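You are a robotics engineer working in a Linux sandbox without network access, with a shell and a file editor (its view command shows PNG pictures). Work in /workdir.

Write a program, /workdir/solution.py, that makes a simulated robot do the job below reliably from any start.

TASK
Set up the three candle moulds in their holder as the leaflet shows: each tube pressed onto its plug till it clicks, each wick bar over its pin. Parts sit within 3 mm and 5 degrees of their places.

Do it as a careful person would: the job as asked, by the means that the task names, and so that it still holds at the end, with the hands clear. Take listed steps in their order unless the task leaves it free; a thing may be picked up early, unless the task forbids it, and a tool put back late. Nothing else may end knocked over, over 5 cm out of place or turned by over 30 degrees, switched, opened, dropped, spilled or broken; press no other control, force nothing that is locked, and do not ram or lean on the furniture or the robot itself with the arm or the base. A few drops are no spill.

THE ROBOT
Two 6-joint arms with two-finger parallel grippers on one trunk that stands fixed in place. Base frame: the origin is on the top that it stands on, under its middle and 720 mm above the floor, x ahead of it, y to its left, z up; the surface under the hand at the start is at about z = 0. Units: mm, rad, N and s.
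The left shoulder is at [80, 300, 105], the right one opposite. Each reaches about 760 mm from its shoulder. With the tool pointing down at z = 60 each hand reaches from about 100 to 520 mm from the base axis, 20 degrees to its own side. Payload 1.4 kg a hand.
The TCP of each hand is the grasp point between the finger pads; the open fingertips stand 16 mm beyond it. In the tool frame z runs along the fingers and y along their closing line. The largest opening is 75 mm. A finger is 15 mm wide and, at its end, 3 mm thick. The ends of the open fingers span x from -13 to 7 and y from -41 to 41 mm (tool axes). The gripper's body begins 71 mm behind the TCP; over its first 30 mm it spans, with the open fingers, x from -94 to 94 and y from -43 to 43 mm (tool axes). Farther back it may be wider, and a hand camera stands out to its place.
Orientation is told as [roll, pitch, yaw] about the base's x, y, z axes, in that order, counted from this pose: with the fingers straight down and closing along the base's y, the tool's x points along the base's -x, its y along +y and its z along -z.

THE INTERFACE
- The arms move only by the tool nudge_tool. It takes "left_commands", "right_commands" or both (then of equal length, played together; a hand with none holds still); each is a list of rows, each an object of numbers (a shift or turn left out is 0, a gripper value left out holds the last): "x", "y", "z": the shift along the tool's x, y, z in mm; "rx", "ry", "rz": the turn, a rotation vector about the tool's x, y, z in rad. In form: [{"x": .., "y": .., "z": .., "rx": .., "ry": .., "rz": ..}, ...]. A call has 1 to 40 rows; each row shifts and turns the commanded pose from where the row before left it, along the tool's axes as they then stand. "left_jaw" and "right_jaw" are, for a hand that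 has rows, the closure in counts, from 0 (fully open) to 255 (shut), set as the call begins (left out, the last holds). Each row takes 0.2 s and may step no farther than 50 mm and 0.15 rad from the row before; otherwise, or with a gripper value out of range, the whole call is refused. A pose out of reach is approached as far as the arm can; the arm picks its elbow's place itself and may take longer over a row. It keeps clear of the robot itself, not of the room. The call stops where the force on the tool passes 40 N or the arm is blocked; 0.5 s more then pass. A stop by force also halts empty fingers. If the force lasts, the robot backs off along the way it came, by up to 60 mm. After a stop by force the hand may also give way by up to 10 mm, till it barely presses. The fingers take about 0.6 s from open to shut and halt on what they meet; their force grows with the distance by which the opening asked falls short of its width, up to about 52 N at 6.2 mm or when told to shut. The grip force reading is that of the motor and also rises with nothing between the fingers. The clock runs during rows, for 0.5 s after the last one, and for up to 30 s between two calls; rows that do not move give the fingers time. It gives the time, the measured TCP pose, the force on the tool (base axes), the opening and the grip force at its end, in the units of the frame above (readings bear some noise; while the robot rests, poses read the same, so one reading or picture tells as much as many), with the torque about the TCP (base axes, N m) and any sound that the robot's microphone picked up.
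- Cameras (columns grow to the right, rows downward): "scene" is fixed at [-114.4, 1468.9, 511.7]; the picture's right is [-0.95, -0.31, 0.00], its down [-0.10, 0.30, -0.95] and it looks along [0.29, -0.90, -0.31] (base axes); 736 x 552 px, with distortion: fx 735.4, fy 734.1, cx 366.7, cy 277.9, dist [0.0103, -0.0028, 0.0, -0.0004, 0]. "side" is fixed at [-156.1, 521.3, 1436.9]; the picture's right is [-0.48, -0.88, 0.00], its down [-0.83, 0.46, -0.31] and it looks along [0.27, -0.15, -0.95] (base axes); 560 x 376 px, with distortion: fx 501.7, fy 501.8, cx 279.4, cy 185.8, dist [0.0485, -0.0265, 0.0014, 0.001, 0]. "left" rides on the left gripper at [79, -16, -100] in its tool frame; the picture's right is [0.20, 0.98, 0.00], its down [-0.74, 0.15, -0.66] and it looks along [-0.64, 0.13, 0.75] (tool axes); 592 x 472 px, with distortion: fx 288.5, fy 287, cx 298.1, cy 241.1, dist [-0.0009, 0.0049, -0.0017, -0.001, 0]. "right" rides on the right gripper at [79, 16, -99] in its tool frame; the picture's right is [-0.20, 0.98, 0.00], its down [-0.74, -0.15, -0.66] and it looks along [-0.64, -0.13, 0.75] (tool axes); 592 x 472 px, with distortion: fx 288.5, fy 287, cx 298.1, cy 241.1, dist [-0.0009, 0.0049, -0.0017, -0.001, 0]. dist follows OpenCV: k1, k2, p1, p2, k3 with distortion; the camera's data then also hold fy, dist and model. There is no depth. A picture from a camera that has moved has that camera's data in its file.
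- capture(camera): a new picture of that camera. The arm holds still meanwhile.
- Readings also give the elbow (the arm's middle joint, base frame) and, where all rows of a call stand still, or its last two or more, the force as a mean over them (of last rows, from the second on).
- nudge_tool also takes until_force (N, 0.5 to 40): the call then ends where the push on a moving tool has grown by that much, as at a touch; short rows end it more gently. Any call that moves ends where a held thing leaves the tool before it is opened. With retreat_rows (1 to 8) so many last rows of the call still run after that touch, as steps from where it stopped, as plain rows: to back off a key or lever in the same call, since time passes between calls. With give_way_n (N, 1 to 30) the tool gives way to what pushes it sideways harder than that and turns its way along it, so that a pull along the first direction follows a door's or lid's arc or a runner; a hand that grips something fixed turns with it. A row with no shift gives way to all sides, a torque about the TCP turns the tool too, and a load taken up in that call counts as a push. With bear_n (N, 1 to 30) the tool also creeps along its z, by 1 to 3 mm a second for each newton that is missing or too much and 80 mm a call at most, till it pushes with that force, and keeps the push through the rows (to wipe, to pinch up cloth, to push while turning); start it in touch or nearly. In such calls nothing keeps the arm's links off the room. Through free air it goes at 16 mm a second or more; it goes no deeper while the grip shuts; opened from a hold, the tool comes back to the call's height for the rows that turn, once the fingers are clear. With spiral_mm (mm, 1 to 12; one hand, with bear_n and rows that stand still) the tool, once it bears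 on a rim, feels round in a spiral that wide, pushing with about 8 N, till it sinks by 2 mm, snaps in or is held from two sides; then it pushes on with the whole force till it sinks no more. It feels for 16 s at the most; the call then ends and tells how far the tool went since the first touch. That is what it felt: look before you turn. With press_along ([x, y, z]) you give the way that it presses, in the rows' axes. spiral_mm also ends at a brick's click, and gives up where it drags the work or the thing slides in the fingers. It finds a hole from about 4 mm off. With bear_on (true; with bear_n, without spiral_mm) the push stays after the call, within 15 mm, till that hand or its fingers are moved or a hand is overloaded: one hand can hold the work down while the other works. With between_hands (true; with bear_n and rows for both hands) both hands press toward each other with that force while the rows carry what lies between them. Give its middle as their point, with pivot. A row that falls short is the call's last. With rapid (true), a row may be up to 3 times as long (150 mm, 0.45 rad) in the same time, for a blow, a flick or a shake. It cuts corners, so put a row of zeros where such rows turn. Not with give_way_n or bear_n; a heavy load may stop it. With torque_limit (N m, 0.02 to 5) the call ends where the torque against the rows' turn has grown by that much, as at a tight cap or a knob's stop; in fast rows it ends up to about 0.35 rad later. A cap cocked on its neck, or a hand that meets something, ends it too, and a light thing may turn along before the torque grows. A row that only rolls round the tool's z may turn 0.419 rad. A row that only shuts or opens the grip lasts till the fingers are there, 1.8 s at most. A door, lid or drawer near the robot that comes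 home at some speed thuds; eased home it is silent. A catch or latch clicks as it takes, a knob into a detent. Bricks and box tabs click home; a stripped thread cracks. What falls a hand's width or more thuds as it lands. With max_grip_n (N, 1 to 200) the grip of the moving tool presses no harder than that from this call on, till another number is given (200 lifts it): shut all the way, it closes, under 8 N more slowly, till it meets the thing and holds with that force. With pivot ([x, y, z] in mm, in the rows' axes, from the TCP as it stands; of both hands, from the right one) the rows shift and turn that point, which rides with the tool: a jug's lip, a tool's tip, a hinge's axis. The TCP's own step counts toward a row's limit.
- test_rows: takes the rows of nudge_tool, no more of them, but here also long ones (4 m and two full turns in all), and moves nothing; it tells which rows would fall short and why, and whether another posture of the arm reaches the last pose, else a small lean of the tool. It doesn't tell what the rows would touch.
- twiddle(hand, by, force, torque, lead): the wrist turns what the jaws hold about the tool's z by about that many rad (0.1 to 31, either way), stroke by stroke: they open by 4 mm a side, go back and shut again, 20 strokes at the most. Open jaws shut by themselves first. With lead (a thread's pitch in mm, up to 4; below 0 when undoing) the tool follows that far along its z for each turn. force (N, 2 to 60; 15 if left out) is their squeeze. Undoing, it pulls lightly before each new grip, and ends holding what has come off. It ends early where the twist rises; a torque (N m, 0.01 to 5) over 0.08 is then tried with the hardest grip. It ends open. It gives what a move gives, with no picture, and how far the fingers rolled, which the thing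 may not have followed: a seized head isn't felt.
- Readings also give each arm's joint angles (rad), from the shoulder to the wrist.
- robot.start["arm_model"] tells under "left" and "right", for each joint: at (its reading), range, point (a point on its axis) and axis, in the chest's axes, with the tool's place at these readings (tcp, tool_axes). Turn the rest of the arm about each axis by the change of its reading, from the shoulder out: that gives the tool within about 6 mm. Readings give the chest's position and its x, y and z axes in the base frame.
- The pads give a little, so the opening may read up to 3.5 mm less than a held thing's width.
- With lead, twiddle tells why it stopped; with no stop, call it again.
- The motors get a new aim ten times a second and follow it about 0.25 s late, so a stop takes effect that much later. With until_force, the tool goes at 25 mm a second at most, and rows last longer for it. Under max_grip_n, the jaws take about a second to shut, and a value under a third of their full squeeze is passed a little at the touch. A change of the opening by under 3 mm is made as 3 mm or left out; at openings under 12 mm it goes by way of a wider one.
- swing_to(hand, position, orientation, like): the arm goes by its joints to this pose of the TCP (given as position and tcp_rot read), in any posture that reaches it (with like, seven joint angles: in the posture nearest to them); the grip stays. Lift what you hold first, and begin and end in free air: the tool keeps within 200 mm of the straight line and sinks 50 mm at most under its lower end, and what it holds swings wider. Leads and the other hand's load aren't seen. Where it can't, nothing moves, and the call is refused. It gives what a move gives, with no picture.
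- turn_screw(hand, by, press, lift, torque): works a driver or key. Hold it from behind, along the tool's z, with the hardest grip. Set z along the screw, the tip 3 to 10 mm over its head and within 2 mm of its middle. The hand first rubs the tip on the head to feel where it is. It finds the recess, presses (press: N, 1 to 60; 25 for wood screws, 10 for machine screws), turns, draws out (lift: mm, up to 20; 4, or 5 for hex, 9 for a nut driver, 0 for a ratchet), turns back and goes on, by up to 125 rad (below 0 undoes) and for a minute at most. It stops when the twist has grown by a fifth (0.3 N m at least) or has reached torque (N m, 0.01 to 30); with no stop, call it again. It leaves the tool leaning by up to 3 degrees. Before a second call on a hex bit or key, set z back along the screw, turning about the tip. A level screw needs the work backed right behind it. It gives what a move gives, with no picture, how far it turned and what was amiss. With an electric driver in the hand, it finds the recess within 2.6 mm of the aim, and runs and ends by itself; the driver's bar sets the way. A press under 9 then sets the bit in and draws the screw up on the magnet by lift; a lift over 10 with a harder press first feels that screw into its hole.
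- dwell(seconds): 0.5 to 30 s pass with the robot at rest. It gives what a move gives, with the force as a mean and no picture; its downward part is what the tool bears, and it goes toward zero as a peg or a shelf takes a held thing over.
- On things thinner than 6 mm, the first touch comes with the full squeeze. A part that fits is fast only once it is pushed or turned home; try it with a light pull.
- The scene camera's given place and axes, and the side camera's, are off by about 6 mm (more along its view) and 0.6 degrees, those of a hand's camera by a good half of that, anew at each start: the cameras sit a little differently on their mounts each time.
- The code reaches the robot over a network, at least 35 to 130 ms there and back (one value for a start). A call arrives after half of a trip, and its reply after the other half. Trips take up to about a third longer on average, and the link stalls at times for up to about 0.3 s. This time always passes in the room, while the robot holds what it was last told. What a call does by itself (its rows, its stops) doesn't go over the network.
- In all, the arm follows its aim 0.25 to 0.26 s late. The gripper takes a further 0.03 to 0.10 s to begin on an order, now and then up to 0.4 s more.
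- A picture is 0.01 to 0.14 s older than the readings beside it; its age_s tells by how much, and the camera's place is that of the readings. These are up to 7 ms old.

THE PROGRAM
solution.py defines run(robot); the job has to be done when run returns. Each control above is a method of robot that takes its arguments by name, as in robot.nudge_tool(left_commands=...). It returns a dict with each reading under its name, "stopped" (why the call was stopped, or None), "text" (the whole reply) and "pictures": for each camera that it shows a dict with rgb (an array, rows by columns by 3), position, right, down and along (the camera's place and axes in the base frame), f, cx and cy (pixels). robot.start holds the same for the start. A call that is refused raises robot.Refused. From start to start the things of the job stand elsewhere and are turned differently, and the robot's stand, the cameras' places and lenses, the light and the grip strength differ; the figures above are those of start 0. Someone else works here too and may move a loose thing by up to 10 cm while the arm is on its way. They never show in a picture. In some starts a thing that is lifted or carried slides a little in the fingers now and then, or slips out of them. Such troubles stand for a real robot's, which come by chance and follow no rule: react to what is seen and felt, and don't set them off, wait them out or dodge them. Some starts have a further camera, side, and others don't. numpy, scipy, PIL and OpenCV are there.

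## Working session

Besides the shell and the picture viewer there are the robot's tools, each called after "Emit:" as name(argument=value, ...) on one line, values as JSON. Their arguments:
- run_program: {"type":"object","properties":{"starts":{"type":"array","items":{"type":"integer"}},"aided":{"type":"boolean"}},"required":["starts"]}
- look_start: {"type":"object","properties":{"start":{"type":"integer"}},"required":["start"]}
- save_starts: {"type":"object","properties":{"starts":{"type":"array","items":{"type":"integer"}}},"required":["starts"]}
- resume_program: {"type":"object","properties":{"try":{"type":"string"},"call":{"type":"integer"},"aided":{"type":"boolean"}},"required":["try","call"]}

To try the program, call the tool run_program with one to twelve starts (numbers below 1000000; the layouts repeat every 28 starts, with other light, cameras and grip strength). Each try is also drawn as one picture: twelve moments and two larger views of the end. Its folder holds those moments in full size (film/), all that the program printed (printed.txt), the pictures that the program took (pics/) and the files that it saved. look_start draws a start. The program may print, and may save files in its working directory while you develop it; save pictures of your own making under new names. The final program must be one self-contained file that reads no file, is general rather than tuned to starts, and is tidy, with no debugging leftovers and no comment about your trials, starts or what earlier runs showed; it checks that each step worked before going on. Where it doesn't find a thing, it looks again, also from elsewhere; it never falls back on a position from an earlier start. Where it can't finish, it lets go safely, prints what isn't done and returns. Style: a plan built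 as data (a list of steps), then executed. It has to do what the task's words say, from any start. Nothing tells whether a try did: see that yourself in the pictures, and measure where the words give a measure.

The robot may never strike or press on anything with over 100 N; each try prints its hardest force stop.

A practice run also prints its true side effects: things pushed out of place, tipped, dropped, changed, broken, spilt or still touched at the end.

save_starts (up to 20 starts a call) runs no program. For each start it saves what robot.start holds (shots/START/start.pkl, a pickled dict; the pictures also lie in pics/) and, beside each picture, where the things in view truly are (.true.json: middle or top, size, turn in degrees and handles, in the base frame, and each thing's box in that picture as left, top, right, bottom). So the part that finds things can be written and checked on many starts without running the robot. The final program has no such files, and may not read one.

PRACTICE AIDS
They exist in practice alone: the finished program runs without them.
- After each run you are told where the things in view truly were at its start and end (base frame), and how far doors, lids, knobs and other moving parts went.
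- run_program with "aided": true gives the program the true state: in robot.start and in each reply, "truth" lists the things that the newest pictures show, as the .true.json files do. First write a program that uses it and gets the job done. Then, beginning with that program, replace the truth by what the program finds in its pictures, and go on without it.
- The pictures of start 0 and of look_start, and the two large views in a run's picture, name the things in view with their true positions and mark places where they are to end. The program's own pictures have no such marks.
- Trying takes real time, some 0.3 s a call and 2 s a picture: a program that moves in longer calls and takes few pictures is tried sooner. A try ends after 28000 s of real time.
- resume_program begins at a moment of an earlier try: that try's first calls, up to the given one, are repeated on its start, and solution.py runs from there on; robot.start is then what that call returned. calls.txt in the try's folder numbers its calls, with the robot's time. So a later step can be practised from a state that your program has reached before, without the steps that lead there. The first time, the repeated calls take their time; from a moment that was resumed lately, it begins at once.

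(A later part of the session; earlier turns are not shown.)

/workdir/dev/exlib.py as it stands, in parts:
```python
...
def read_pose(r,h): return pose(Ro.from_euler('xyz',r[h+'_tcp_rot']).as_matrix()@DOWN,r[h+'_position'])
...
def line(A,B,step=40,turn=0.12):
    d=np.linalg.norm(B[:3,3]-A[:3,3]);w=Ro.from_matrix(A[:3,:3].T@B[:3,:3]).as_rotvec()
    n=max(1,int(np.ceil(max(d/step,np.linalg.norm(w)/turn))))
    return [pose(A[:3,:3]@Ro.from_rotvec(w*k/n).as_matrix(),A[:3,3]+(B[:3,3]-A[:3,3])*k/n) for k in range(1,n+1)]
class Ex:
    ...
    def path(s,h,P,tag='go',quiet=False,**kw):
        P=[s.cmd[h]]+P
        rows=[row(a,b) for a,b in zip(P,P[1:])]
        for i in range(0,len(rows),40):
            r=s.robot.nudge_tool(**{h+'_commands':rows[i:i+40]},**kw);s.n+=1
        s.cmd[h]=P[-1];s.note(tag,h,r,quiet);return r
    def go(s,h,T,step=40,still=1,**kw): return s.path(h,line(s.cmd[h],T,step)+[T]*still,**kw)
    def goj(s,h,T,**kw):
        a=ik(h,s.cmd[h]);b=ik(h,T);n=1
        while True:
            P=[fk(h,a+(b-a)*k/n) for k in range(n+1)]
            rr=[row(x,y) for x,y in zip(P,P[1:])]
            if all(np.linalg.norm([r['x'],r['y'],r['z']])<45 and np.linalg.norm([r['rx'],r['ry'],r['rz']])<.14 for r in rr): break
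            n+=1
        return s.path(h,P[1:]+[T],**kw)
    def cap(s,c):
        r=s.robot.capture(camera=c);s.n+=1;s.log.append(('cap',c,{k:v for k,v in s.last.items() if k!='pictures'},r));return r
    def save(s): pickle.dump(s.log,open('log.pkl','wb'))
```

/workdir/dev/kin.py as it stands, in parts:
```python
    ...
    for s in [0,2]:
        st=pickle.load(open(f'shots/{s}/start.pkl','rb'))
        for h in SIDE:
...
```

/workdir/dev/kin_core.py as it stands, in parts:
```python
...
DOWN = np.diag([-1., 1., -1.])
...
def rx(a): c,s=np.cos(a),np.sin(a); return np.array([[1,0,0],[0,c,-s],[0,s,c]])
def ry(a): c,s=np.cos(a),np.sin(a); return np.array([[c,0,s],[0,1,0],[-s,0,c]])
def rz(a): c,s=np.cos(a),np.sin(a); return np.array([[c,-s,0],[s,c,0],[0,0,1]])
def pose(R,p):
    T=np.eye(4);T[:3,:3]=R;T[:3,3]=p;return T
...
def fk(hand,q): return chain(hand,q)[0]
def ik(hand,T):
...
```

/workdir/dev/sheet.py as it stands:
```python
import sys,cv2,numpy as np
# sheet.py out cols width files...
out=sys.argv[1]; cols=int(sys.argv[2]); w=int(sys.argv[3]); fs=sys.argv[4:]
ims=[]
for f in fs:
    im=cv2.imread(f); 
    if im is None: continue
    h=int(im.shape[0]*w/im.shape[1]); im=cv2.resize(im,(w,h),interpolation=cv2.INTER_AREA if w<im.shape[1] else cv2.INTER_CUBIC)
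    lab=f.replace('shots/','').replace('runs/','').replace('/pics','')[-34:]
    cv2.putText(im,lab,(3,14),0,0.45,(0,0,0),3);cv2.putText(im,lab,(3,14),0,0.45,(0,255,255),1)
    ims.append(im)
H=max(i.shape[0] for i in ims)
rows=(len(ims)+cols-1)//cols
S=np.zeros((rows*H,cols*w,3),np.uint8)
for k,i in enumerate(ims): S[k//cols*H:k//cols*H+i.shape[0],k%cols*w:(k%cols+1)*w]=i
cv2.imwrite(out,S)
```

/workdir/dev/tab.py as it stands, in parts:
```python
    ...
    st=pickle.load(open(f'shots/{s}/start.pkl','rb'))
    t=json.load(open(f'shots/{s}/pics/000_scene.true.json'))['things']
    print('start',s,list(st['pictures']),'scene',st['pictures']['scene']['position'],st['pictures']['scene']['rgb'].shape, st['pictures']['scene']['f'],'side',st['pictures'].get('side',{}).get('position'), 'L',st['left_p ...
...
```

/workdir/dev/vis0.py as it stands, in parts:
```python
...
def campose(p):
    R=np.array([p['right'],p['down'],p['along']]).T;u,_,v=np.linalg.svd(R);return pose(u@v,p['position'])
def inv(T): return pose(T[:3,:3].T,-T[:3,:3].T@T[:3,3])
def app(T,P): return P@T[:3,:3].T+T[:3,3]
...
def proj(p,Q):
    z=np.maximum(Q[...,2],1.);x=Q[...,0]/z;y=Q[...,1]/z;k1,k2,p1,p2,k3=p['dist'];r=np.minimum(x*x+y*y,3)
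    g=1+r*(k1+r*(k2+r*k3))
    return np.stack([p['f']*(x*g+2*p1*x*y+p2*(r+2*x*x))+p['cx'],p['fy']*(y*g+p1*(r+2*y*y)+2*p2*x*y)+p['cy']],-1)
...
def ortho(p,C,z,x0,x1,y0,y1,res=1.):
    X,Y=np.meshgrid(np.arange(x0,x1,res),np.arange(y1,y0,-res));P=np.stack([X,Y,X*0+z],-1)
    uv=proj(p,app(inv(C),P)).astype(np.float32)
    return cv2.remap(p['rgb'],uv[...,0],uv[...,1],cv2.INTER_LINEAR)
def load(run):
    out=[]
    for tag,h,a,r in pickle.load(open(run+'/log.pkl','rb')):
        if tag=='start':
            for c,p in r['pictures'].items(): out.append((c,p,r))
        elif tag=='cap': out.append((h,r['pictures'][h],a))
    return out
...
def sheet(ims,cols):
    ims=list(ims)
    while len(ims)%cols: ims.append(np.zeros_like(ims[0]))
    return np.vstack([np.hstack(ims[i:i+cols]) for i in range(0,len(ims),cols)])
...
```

View /workdir/pics/a.png

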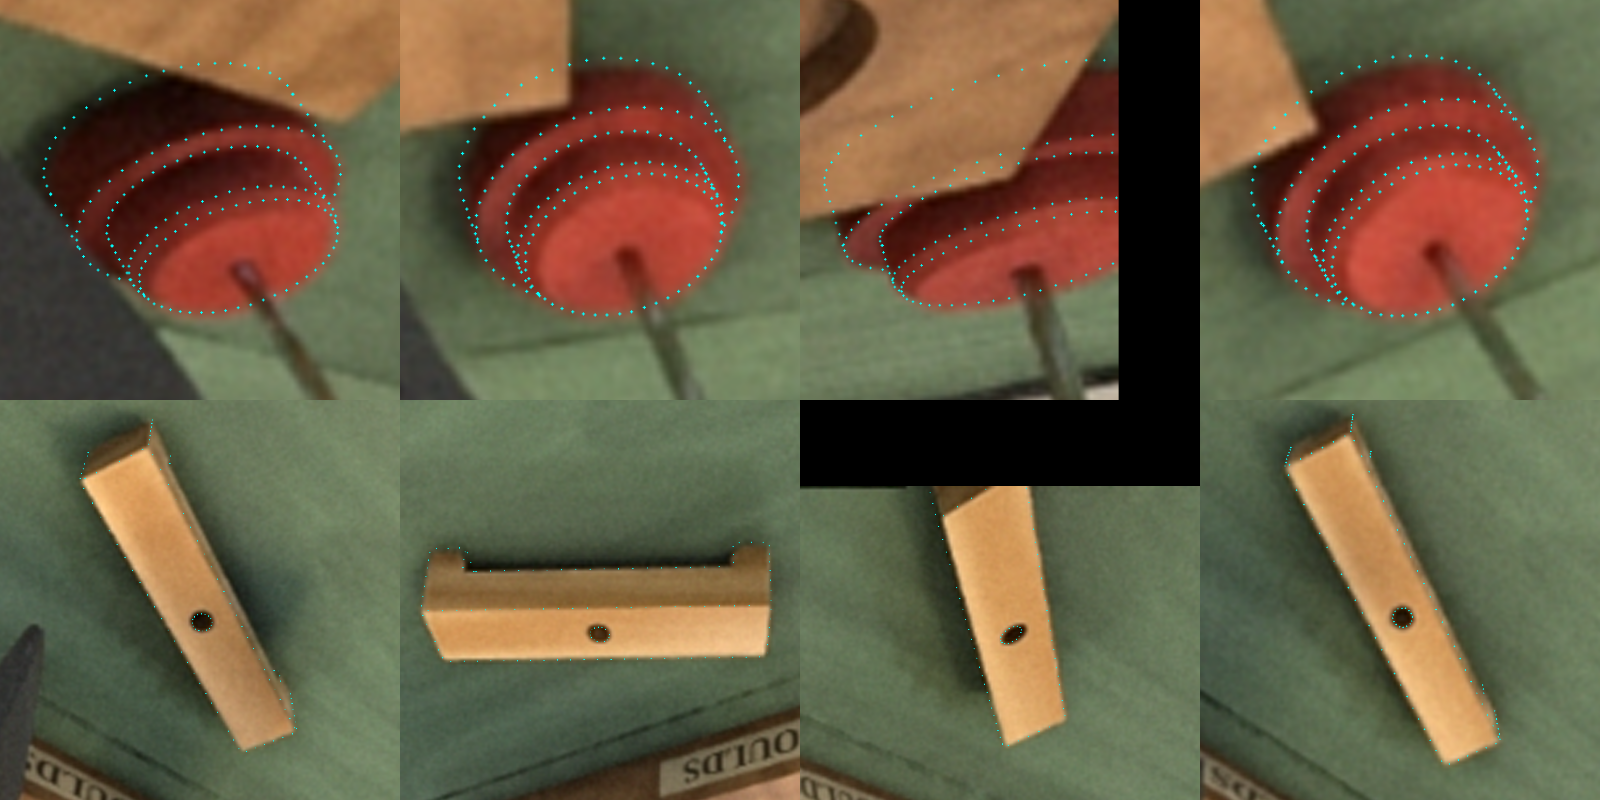

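```bash
cd /workdir; cat > dev/ex1.py <<'E'
def run(robot):
    e=Ex(robot);h='left'
    def jerr(tag):
        q=ik(h,read_pose(e.last,h));c=ik(h,e.cmd[h]);print(tag,np.degrees(c-q),e.last[h+'_ft_force'],e.last[h+'_torque'],e.last['stopped'])
    e.go(h,pose(ry(-.35)@DOWN,[400,295,230]),quiet=True)
    e.goj(h,pose(rz(.6)@DOWN,[330,480,110]),quiet=True)
    for j in [0,60,120,180,255,0]:
        e.path(h,[e.cmd[h]]*5,left_jaw=j);e.cap(h)
    q0=ik(h,e.cmd[h])
    for d in [0,.5,1,1.5,2,2.5,2,1.5,1,.5,0,-.5,-1,-1.5,-2,-1.8,-1.6,-1.4,-1.2,-1,-.8,-.6,-.4,-.2,0]:
        e.path(h,[fk(h,q0+np.radians(d))]*2,quiet=True);jerr(d)
    e.path(h,[e.cmd[h]]*4,left_jaw=255)
    for R,p in [(rz(.6),[330,480]),(rz(.6)@ry(-.7),[370,510]),(rz(.6)@rx(.6)@rz(1.5),[330,480])]:
        e.goj(h,pose(R@DOWN,[*p,70]),quiet=True)
        for z in [40,25,20,15,10,5,0,-10,-20,-30,-45]:
            r=e.go(h,pose(R@DOWN,[*p,z]),step=10,still=2,quiet=True);print(z,r[h+'_position'],end=' ');jerr('')
            if r['stopped']: print(r['text']);e.cmd[h]=read_pose(r,h);break
        e.go(h,pose(R@DOWN,[*p,70]))
    h='right'
    e.go(h,pose(ry(-.35)@DOWN,[340,-295,230]),quiet=True)
    e.goj(h,pose(rz(1.2)@DOWN,[170,-60,130]),quiet=True)
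    for j in [0,60,120,180,255,0]:
        e.path(h,[e.cmd[h]]*5,right_jaw=j);e.cap(h)
    e.save()
E
cat dev/kin_core.py dev/exlib.py dev/ex1.py > solution.py
```

```text
(no output)
```

Emit:
run_program(starts=[4])

```text
start 4: the program ran to its end; ended at 110 s after 91 calls; force stops 1, the hardest at 42 N; side effects: none; picture: runs/006_start4/film.png
truly, at the start (base frame, mm): slim mould plug middle [522.0, 232.0, 84.0], turned -51.0 degrees; short wick bar middle [85.0, 123.0, 9.0], turned -15.0 degrees; middle mould plug middle [692.0, 373.0, 69.0], turned 131.0 degrees; middle wick bar middle [142.0, 199.0, 9.0], turned 67.0 degrees; stout mould plug middle [605.0, 326.0, 54.0], turned 175.0 degrees; long wick bar middle [267.0, 235.0, 9.0], turned -161.0 degrees; slim mould tube middle [399.0, 119.0, 18.0], turned -138.0 degrees; middle mould tube middle [292.0, -6.0, 23.0], turned 150.0 degrees; stout mould tube middle [188.0, -89.0, 27.0], turned -7.0 degrees; leaflet middle [703.0, 111.0, 133.0], turned -126.0 degrees
truly, at the end (base frame, mm): slim mould plug middle [522.0, 232.0, 84.0], turned -51.0 degrees; short wick bar middle [85.0, 123.0, 9.0], turned -15.0 degrees; middle mould plug middle [692.0, 373.0, 69.0], turned 131.0 degrees; middle wick bar middle [142.0, 199.0, 9.0], turned 67.0 degrees; stout mould plug middle [605.0, 326.0, 54.0], turned 175.0 degrees; long wick bar middle [267.0, 235.0, 9.0], turned -161.0 degrees; slim mould tube middle [399.0, 119.0, 18.0], turned -138.0 degrees; middle mould tube middle [292.0, -6.0, 23.0], turned 150.0 degrees; stout mould tube middle [188.0, -89.0, 27.0], turned -7.0 degrees
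: [197.1, -299.3, 341.9]
left joints allow a turn about the tool's z of: [2.094, -2.094]
chest position: [0.1, 0.2, 105.0]
chest axes: [[1.0, -0.0001, 0.0], [0.0001, 1.0, 0.0], [0.0, 0.0, 1.0]]
stops so far: 1, the hardest at 42 N
stopped in row 3 (left hand): the force on the tool passed its limit at 42 N (the readings are from after the stop); the commanded pose is now the measured one
64 go left t 74.3 p [369.2 510.   57.3] err [ -0.8   0.  -12.7] [-0.2   0.84  0.26] F [0.4, -0.1, -2.0] op 0.0 0.1 None 
40 [331.2, 481.5, 37.9]  [ 0.18 -0.25 -0.13  0.67  0.05 -0.2 ] [0.5, 0.3, 1.2] [-0.07, -0.01, -0.04] None
25 [331.6, 481.3, 22.8]  [ 0.13 -0.48  0.16  0.42  0.07 -0.21] [0.3, 0.2, 1.6] [-0.06, 0.0, -0.01] None
20 [331.2, 481.2, 18.3]  [ 0.14 -0.36  0.12  0.35  0.07 -0.19] [0.3, -0.5, 1.5] [-0.06, 0.04, -0.01] None
15 [331.2, 481.2, 16.1]  [ 0.08 -0.03  0.33 -0.08 -0.06 -0.14] [-0.8, -0.3, 3.6] [-0.07, -0.05, 0.03] None
10 [331.4, 481.6, 15.7]  [ 0.04  0.35  0.89 -0.99 -0.23 -0.21] [1.8, 0.3, 7.5] [-0.1, 0.06, 0.01] None
5 [330.8, 482.1, 15.1]  [-0.21  0.78  1.2  -1.82 -0.97 -0.31] [2.4, -1.5, 8.8] [-0.13, 0.06, 0.0] None
0 [330.7, 482.2, 14.8]  [-0.28  1.3   1.61 -2.68 -1.16 -0.24] [2.8, -2.3, 12.6] [-0.07, 0.05, 0.02] None
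-10 [330.8, 482.3, 13.8]  [-0.68  2.26  2.34 -4.34 -1.98 -0.2 ] [3.0, -3.9, 18.1] [-0.08, 0.11, -0.02] None
-20 [330.7, 482.2, 13.0]  [-0.91  3.5   2.84 -5.82 -2.42  0.08] [2.1, -5.5, 22.5] [-0.09, 0.14, 0.04] None
-30 [329.9, 481.5, 11.4]  [-1.3   4.56  3.31 -7.58 -3.09  0.1 ] [0.9, -8.4, 28.5] [-0.08, 0.13, 0.04] None
-45 [328.0, 480.6, 6.8]  [ -1.64   5.88   3.9  -10.12  -3.74   0.37] [1.4, -9.7, 33.6] [-0.03, 0.14, 0.04] None
77 go left t 93.6 p [327.6 482.5  59.6] err [ -2.4   2.5 -10.4] [ 0.68  1.7  -0.17] F [-0.1, 0.4, -1.7] op 0.0 0.1 None 
80 go right t 99.4 p [170.3 -59.7 133.2] err [0.3 0.3 3.2] [ 0.72 -0.04 -0.51] F [0.2, 1.2, 0.8] op 75.0 0.1 None 
82 go right t 101.4 p [170.2 -59.7 133.1] err [0.2 0.3 3.1] [ 0.72 -0.04 -0.46] F [0.1, 1.3, 1.3] op 57.0 0.1 None 
84 go right t 103.3 p [170.2 -59.5 133.1] err [0.2 0.5 3.1] [ 0.62  0.   -0.46] F [0.2, 0.2, 1.4] op 40.0 0.0 None 
86 go right t 105.4 p [170.1 -59.6 133. ] err [0.1 0.4 3. ] [ 0.62  0.   -0.46] F [-0.1, 0.8, 1.2] op 22.0 0.0 None 
88 go right t 107.3 p [170.  -59.6 132.9] err [0.  0.4 2.9] [ 0.62  0.   -0.46] F [0.5, 0.5, 1.4] op 0.0 44.9 None 
90 go right t 109.5 p [169.9 -59.7 132.8] err [-0.1  0.3  2.8] [ 0.65 -0.07 -0.34] F [0.3, 1.5, 1.3] op 75.0 0.0 None
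```

```bash
cd /workdir; d=$(ls -d runs/* | tail -1); head -n 62 $d/printed.txt | cut -c1-170; python3 dev/sheet.py pics/a.png 3 592 $(ls $d/pics/*left.png | sed -n '2p;4p;6p') $(ls $d/pics/*right.png | sed -n '2p;4p;6p')
```

```text
3 go left t 5.2 p [329.4 481.1 114.7] err [-0.6  1.1  4.7] [ 0.38 -0.36 -0.46] F [0.5, 0.0, 1.3] op 75.0 0.2 None 
5 go left t 7.2 p [329.3 480.9 114.2] err [-0.7  0.9  4.2] [ 0.32 -0.27 -0.46] F [-0.5, -1.1, 0.8] op 57.0 0.0 None 
7 go left t 9.1 p [329.1 481.  113.3] err [-0.9  1.   3.3] [ 0.26 -0.17 -0.46] F [-1.3, -0.3, 0.0] op 40.0 0.0 None 
9 go left t 11.1 p [329.3 481.2 113.3] err [-0.7  1.2  3.3] [ 0.16 -0.24 -0.4 ] F [0.9, 0.4, 1.5] op 22.0 0.0 None 
11 go left t 13.0 p [329.2 480.8 113.1] err [-0.8  0.8  3.1] [ 0.19 -0.08 -0.4 ] F [-1.4, -0.7, 0.8] op 0.0 44.8 None 
13 go left t 15.3 p [329.3 480.8 112.3] err [-0.7  0.8  2.3] [ 0.19 -0.08 -0.4 ] F [-1.7, -0.9, -0.9] op 74.8 0.0 None 
0 [ 0.07  0.17  0.32 -0.32 -0.11  0.47] [-2.2, -2.1, -1.0] [-0.01, -0.01, -0.05] None
0.5 [0.3  0.59 0.67 0.24 0.27 0.36] [0.1, 0.7, 0.8] [0.02, -0.03, -0.04] None
1 [0.26 0.62 0.34 0.43 0.34 0.6 ] [1.7, 2.9, 1.6] [-0.04, -0.04, -0.06] None
1.5 [0.4  0.58 0.29 0.4  0.5  0.58] [0.6, 0.3, 0.1] [-0.01, -0.06, -0.03] None
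2 [0.48 0.76 0.16 0.51 0.54 0.77] [0.5, 0.7, 1.1] [-0.01, -0.05, -0.02] None
2.5 [0.31 0.64 0.27 0.36 0.36 0.61] [1.2, 1.0, 2.3] [-0.01, -0.07, -0.04] None
2 [-0.03  0.16 -0.29 -0.15 -0.01  0.04] [-1.6, -1.8, -1.2] [-0.01, 0.01, 0.0] None
1.5 [-0.28 -0.33 -0.59 -0.34 -0.37 -0.38] [0.0, -0.9, -1.6] [-0.03, 0.0, 0.05] None
1 [-0.1  -0.79 -0.27 -0.58 -0.44 -0.43] [-0.7, -0.3, -1.3] [-0.01, 0.07, 0.06] None
0.5 [-0.07 -0.85 -0.54 -0.45 -0.34 -0.18] [1.0, -0.5, -1.6] [0.01, 0.06, 0.06] None
0 [-0.11 -0.9  -0.24 -0.48 -0.49 -0.46] [-1.4, -1.7, -2.3] [0.04, 0.0, 0.04] None
-0.5 [-0.14 -0.56 -0.63 -0.08 -0.39 -0.37] [2.6, 0.1, -0.8] [0.0, 0.05, 0.0] None
-1 [ 0.04 -0.58 -0.4  -0.18 -0.37 -0.42] [1.0, -0.5, -1.1] [0.01, 0.05, 0.04] None
-1.5 [-0.13 -0.91 -0.24 -0.44 -0.44 -0.24] [0.2, 0.0, -1.6] [-0.04, 0.04, 0.07] None
-2 [ 0.05 -0.82 -0.6  -0.08 -0.31 -0.35] [1.1, -0.9, -1.5] [0.04, 0.03, 0.07] None
-1.8 [ 0.04 -0.53 -0.52  0.26 -0.23 -0.19] [1.5, 0.0, -0.1] [0.03, -0.02, 0.03] None
-1.6 [ 0.21 -0.41 -0.28  0.16 -0.09  0.09] [-4.0, -2.9, -2.2] [0.03, -0.08, -0.02] None
-1.4 [ 0.36 -0.25 -0.03  0.35  0.17  0.24] [0.1, -0.5, 0.4] [0.01, 0.01, 0.0] None
-1.2 [ 0.45  0.02 -0.1   0.58  0.32  0.57] [0.0, 0.6, 0.4] [-0.03, -0.04, -0.01] None
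-1 [0.25 0.14 0.14 0.42 0.26 0.42] [0.6, -0.7, 0.5] [0.02, -0.05, 0.0] None
-0.8 [0.31 0.37 0.2  0.23 0.33 0.6 ] [-1.7, -0.1, -1.5] [-0.01, -0.07, -0.02] None
-0.6 [0.42 0.31 0.41 0.16 0.51 0.42] [-1.4, -0.8, 1.2] [0.0, -0.04, -0.08] None
-0.4 [0.48 0.51 0.34 0.24 0.59 0.6 ] [0.5, 0.6, 1.0] [-0.07, -0.02, -0.03] None
-0.2 [0.33 0.58 0.04 0.27 0.44 0.61] [-1.5, -0.3, -0.2] [-0.02, -0.09, -0.03] None
0 [0.26 0.59 0.09 0.24 0.29 0.54] [-0.1, 0.4, 1.6] [-0.01, -0.05, -0.03] None
40 go left t 43.1 p [330.1 481.4 113.2] err [0.1 1.4 3.2] [ 0.2 -0.7 -0. ] F [-1.1, 0.3, -0.7] op 0.0 44.4 None 
40 [330.5, 481.5, 45.0]  [ 0.21  0.34  0.75 -0.75  0.17  0.33] [-0.1, -0.7, 1.3] [-0.01, 0.02, -0.02] None
25 [330.7, 481.7, 29.8]  [ 0.22  0.32  0.74 -0.72  0.17  0.34] [1.1, 0.9, 1.2] [-0.03, 0.04, -0.06] None
20 [330.8, 482.1, 25.4]  [ 0.26  0.32  0.89 -0.87  0.17  0.38] [-1.2, 0.0, 0.4] [0.0, 0.02, -0.01] None
15 [330.4, 481.7, 19.7]  [ 0.25  0.35  0.67 -0.74  0.17  0.36] [-0.4, 0.4, 1.2] [0.03, 0.03, -0.03] None
10 [330.6, 482.1, 15.9]  [ 0.29  0.49  0.79 -0.87  0.17  0.35] [-0.5, 0.5, 3.2] [-0.01, -0.08, 0.0] None
5 [330.7, 482.2, 15.7]  [ 0.29  0.96  1.29 -1.73  0.17  0.35] [0.6, 0.9, 5.4] [-0.04, -0.01, 0.0] None
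0 [330.9, 482.2, 15.6]  [ 0.27  1.34  1.92 -2.74  0.17  0.33] [1.1, 1.9, 8.9] [-0.04, 0.02, 0.01] None
-10 [330.8, 481.9, 14.8]  [ 0.24  2.4   2.66 -4.37  0.17  0.3 ] [2.6, 3.0, 15.2] [-0.11, 0.06, -0.01] None
-20 [330.7, 481.8, 14.2]  [ 0.25  3.56  3.31 -5.95  0.23  0.42] [1.6, 1.7, 19.0] [-0.09, 0.04, -0.01] None
-30 [330.4, 481.8, 13.5]  [ 0.25  4.86  3.76 -7.41  0.17  0.42] [0.7, 0.4, 24.4] [-0.06, 0.01, 0.01] None
-45 [328.7, 481.1, 10.6]  [  0.34   6.31   4.58 -10.09   0.23   0.46] [-0.2, 1.3, 30.8] [-0.07, 0.05, -0.03] None
53 go left t 59.7 p [328.2 479.8  62.4] err [-1.8 -0.2 -7.6] [-0.81  0.98 -0.06] F [-0.6, 1.1, -2.1] op 0.0 44.4 None 
40 [371.2, 511.6, 44.2]  [ 0.29  0.15  0.82 -0.8   0.44  0.05] [0.3, 0.5, 1.3] [-0.04, 0.07, -0.03] None
25 [371.3, 511.0, 29.6]  [ 0.18  0.32  0.77 -0.92  0.37 -0.03] [-0.4, 0.3, 1.3] [-0.01, 0.03, -0.05] None
20 [370.7, 510.7, 25.0]  [ 0.23  0.53  0.66 -1.02  0.47  0.09] [-0.9, 0.4, 3.6] [-0.07, 0.08, -0.04] None
15 [370.9, 510.4, 24.6]  [ 0.16  1.16  1.22 -2.2   0.43  0.04] [-1.9, -1.0, 6.5] [-0.11, 0.09, -0.04] None
10 [370.9, 510.4, 24.1]  [ 0.13  1.91  1.49 -3.    0.35  0.01] [-4.6, -1.9, 11.8] [-0.18, 0.21, -0.02] None
5 [370.6, 510.7, 23.7]  [ 0.21  2.69  1.8  -3.92  0.4   0.07] [-6.1, -4.6, 15.6] [-0.19, 0.26, -0.01] None
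0 [370.4, 510.5, 23.2]  [ 0.16  3.61  1.84 -4.53  0.31  0.04] [-8.5, -5.9, 20.9] [-0.23, 0.29, -0.02] None
-10 [369.7, 510.0, 19.9]  [ 0.19  5.    2.13 -6.09  0.39  0.06] [-12.8, -7.9, 24.7] [-0.27, 0.33, 0.0] None
-20 [370.2, 508.3, 24.6]  [ 0.22  7.66  3.02 -9.19  1.02 -0.  ] [-1.4, -1.2, 3.0] [-0.04, 0.07, 0.02] stopped in row 3 (left hand): the force on the tool passed its limit
clock: 73.1
left_position: [370.2, 508.3, 24.6]
left_tcp_rot: [-0.018, -0.726, 0.604]
left_ft_force: [-1.4, -1.2, 3.0]
left_mean force: [-16.51, -11.7, 33.71]
left_torque: [-0.04, 0.07, 0.02]
left_opening: 0.1
left_gripper_force: 0.1
left_joint angles: [-0.597, 0.052, 0.0, 2.325, 0.037, 1.559, 0.005]
```

View /workdir/pics/a.png

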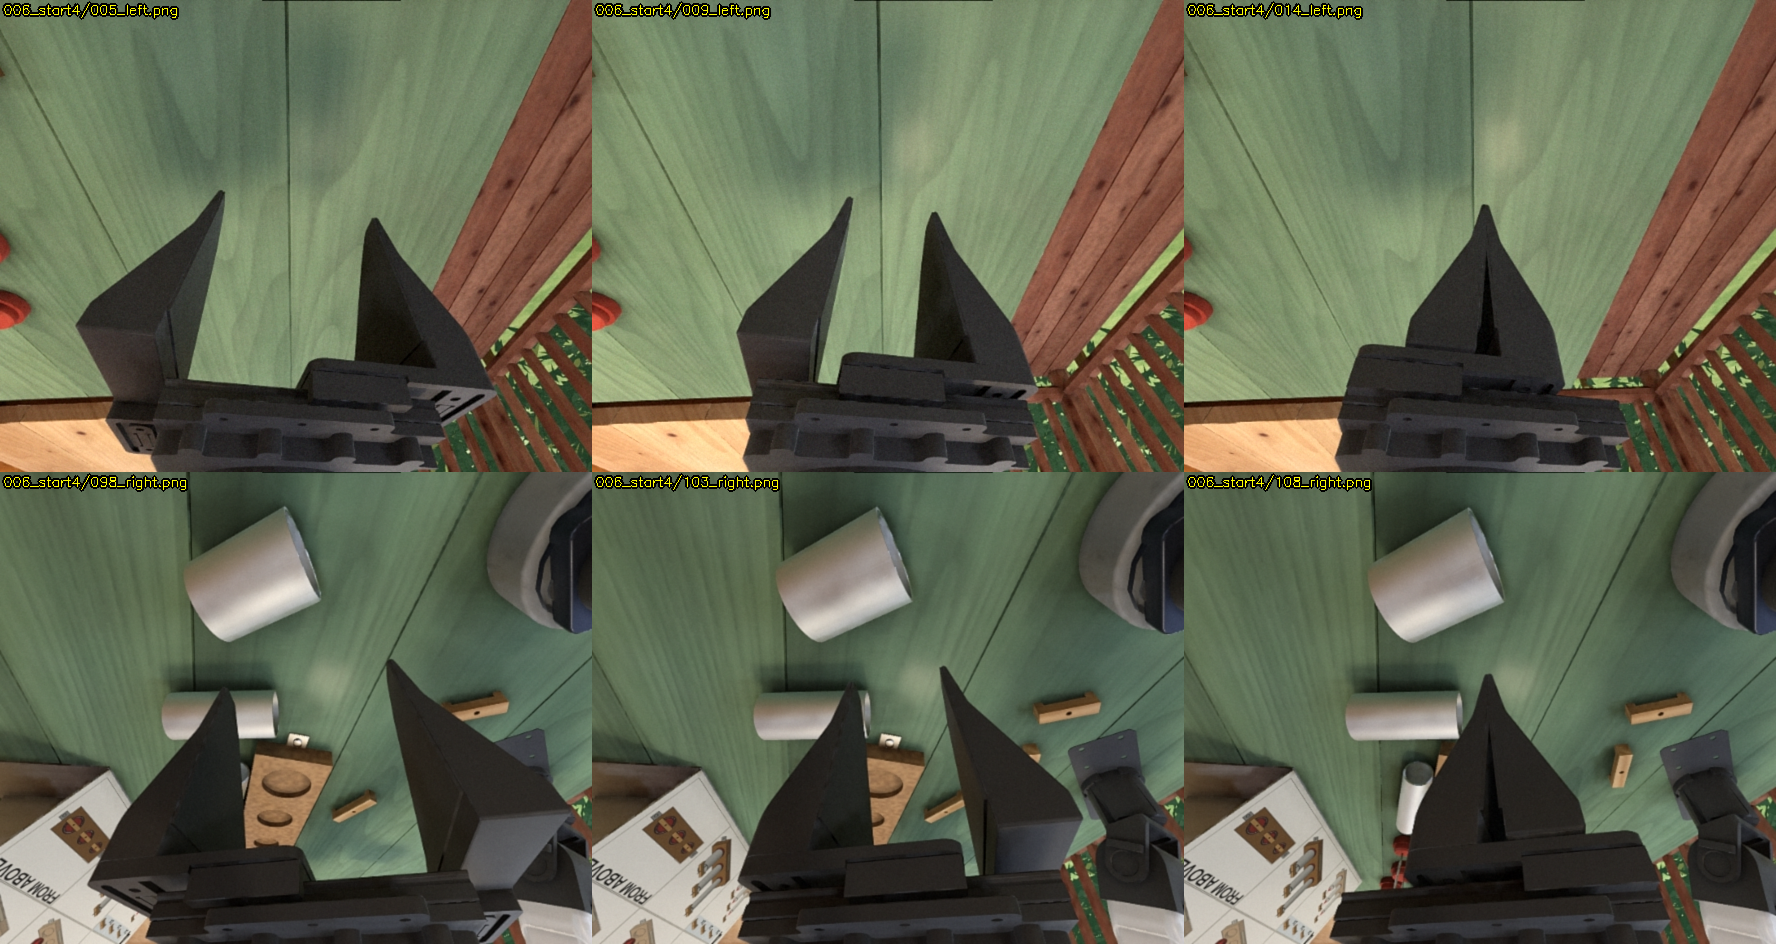

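```bash
cd /workdir; cat > dev/t.py <<'E'
from vis0 import *
import json
ims=[]
for s in [0,1,2,3,5,6,10,12,13,18,26,27]:
    st=pickle.load(open(f'shots/{s}/start.pkl','rb'));p=st['pictures']['side']
    im=ortho(p,campose(p),0,-400,1100,-900,900,3.75)
    f=lambda x,y:(int((x+400)/3.75),int((900-y)/3.75))
    for c in [(0,0),(60,300),(60,-300)]: cv2.circle(im,f(*c),4,(255,0,255),-1)
    cv2.putText(im,str(s),(5,20),0,.7,(255,255,0),2);ims.append(im)
save('pics/a.png',sheet(ims,4))
for s in range(0,28,3):
    if s==8: continue
    st=pickle.load(open(f'shots/{s}/start.pkl','rb'));tr=json.load(open(f'shots/{s}/pics/000_scene.true.json'))['things']
    for c in ['scene','side','left']:
        p=st['pictures'][c];a=np.log(cv2.GaussianBlur(p['rgb'].astype(np.float32),(0,0),1)+8);u=a[...,0]-a[...,1];v=a[...,2]-a[...,1]
        g=(u<-.08)&(v<-.05)&(v>-.5);o=[np.percentile(u[g],[10,50,90]),np.percentile(v[g],[10,50,90])]
        print(s,c,*o,end=' ')
        if c!='left':
          for k in ['tube','bar','plug']:
            uv=np.array([proj(p,app(inv(campose(p)),np.array(t['centre'][:2]+[12.] if k=='plug' else t['centre']))) for t in tr if k in t['name']]).astype(int).clip(0,[u.shape[1]-1,u.shape[0]-1])
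            print(k,np.array([np.median(u[uv[:,1],uv[:,0]]),np.median(v[uv[:,1],uv[:,0]])]),end=' ')
        print()
E
python3 dev/t.py
```

```text
0 scene [-0.18 -0.15 -0.13] [-0.3  -0.26 -0.22] tube [ 0.05 -0.1 ] bar [-0.08 -0.24] plug [ 0.72 -0.25] 
0 side [-0.14 -0.11 -0.09] [-0.29 -0.26 -0.23] tube [ 0.08 -0.04] bar [ 0.15 -0.39] plug [ 0.88 -0.25] 
0 left [-0.19 -0.16 -0.14] [-0.3  -0.27 -0.24] 
3 scene [-0.18 -0.14 -0.12] [-0.3  -0.25 -0.2 ] tube [ 0.07 -0.06] bar [ 0.18 -0.37] plug [ 0.88 -0.2 ] 
3 side [-0.17 -0.14 -0.11] [-0.3  -0.27 -0.23] tube [ 0.07 -0.06] bar [ 0.15 -0.38] plug [ 0.88 -0.23] 
3 left [-0.23 -0.14 -0.11] [-0.29 -0.25 -0.17] 
6 scene [-0.21 -0.19 -0.15] [-0.23 -0.2  -0.18] tube [ 0.03 -0.05] bar [ 0.18 -0.36] plug [ 0.82 -0.21] 
6 side [-0.23 -0.21 -0.18] [-0.24 -0.21 -0.18] tube [-0.03 -0.01] bar [ 0.11 -0.36] plug [ 0.8  -0.19] 
6 left [-0.21 -0.18 -0.16] [-0.27 -0.24 -0.21] 
9 scene [-0.11 -0.09 -0.08] [-0.41 -0.3  -0.22] tube [ 0.11 -0.08] bar [ 0.36 -0.37] plug [ 0.9  -0.28] 
9 side [-0.16 -0.13 -0.1 ] [-0.31 -0.27 -0.22] tube [ 0.06 -0.04] bar [ 0.24 -0.41] plug [ 0.83 -0.23] 
9 left [-0.2  -0.16 -0.13] [-0.27 -0.24 -0.2 ] 
12 scene [-0.28 -0.23 -0.2 ] [-0.32 -0.2  -0.16] tube [-0.03 -0.12] bar [ 0.01 -0.37] plug [ 0.86 -0.19] 
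12 side [-0.22 -0.19 -0.16] [-0.25 -0.21 -0.18] tube [ 0.03 -0.02] bar [ 0.21 -0.36] plug [ 0.79 -0.19] 
12 left [-0.21 -0.17 -0.14] [-0.25 -0.22 -0.18] 
15 scene [-0.22 -0.19 -0.17] [-0.26 -0.23 -0.19] tube [-0.05 -0.02] bar [-0.02  0.  ] plug [ 0.82 -0.21] 
15 side [-0.21 -0.18 -0.15] [-0.26 -0.23 -0.19] tube [-0.01  0.01] bar [ 0.25 -0.45] plug [ 0.77 -0.21] 
15 left [-0.22 -0.18 -0.15] [-0.27 -0.24 -0.21] 
18 scene [-0.22 -0.19 -0.17] [-0.28 -0.24 -0.18] tube [-0.02  0.02] bar [ 0.18 -0.41] plug [ 0.82 -0.22] 
18 side [-0.2  -0.17 -0.14] [-0.29 -0.25 -0.2 ] tube [ 0.03 -0.04] bar [ 0.23 -0.42] plug [ 0.9  -0.27] 
18 left [-0.24 -0.15 -0.12] [-0.3  -0.26 -0.16] 
21 scene [-0.23 -0.17 -0.14] [-0.45 -0.22 -0.19] tube [ 0.09 -0.06] bar [ 0.29 -0.49] plug [ 0.88 -0.21] 
21 side [-0.21 -0.18 -0.15] [-0.28 -0.23 -0.2 ] tube [ 0.05 -0.04] bar [ 0.16 -0.39] plug [ 0.77 -0.2 ] 
21 left [-0.2  -0.16 -0.13] [-0.23 -0.2  -0.16] 
24 scene [-0.22 -0.18 -0.14] [-0.31 -0.26 -0.21] tube [-0.05 -0.04] bar [ 0.23 -0.53] plug [ 0.88 -0.23] 
24 side [-0.23 -0.19 -0.17] [-0.26 -0.23 -0.19] tube [-0.01 -0.03] bar [ 0.07 -0.35] plug [ 0.73 -0.19] 
24 left [-0.2  -0.17 -0.13] [-0.27 -0.24 -0.21] 
27 scene [-0.18 -0.15 -0.11] [-0.26 -0.22 -0.18] tube [ 0.07 -0.1 ] bar [ 0.16 -0.34] plug [ 0.89 -0.27] 
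27 side [-0.2  -0.18 -0.15] [-0.27 -0.24 -0.21] tube [ 0.07 -0.06] bar [ 0.25 -0.4 ] plug [ 0.87 -0.26] 
27 left [-0.19 -0.17 -0.14] [-0.28 -0.25 -0.21] 
```

View /workdir/pics/a.png

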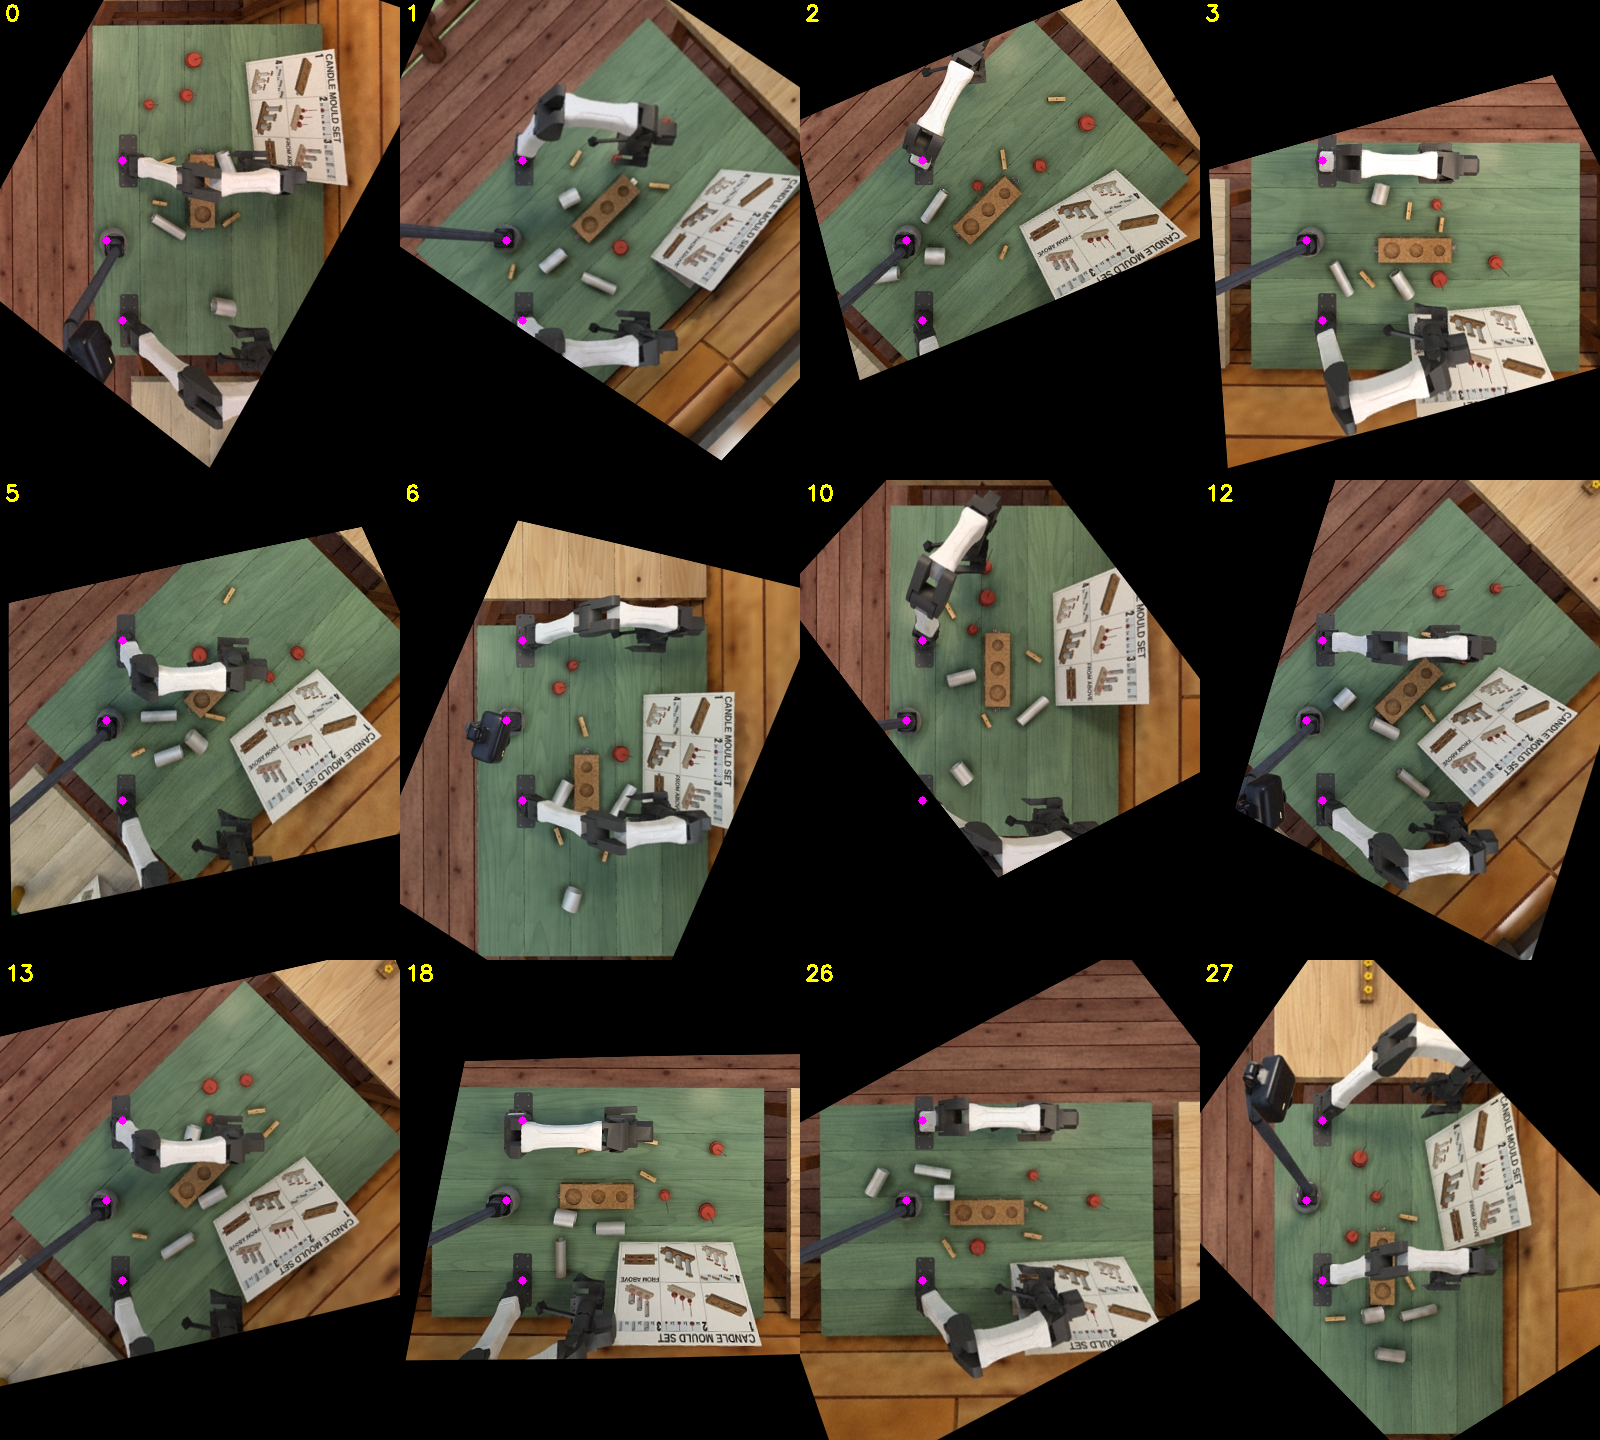

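```bash
cd /workdir; cat > dev/t.py <<'E'
from vis0 import *
D=load('runs/006_start4')
def zoom(p,x0,x1,y0,y1,k):
    a=(255*(p['rgb'][y0:y1,x0:x1]/255.)**.55).astype(np.uint8);a=cv2.resize(a,None,fx=k,fy=k,interpolation=cv2.INTER_CUBIC)
    for x in range(-(-x0//20)*20,x1,20):
        X=int((x-x0+.5)*k);cv2.line(a,(X,0),(X,8),(255,0,0));cv2.putText(a,str(x),(X-12,20),0,.35,(255,0,0))
        for y in range(-(-y0//20)*20,y1,20): cv2.circle(a,(X,int((y-y0+.5)*k)),1,(255,255,0),-1)
    for y in range(-(-y0//20)*20,y1,20): cv2.putText(a,str(y),(0,int((y-y0+.5)*k)+4),0,.35,(255,0,0))
    return a
save('pics/a.png',np.vstack([zoom(D[4][1],60,510,180,440,3.4),zoom(D[7][1],60,510,180,440,3.4)]))
print(D[4][2]['left_opening'],D[7][2]['left_opening'])
E
python3 dev/t.py
```

```text
75.0 22.0
```

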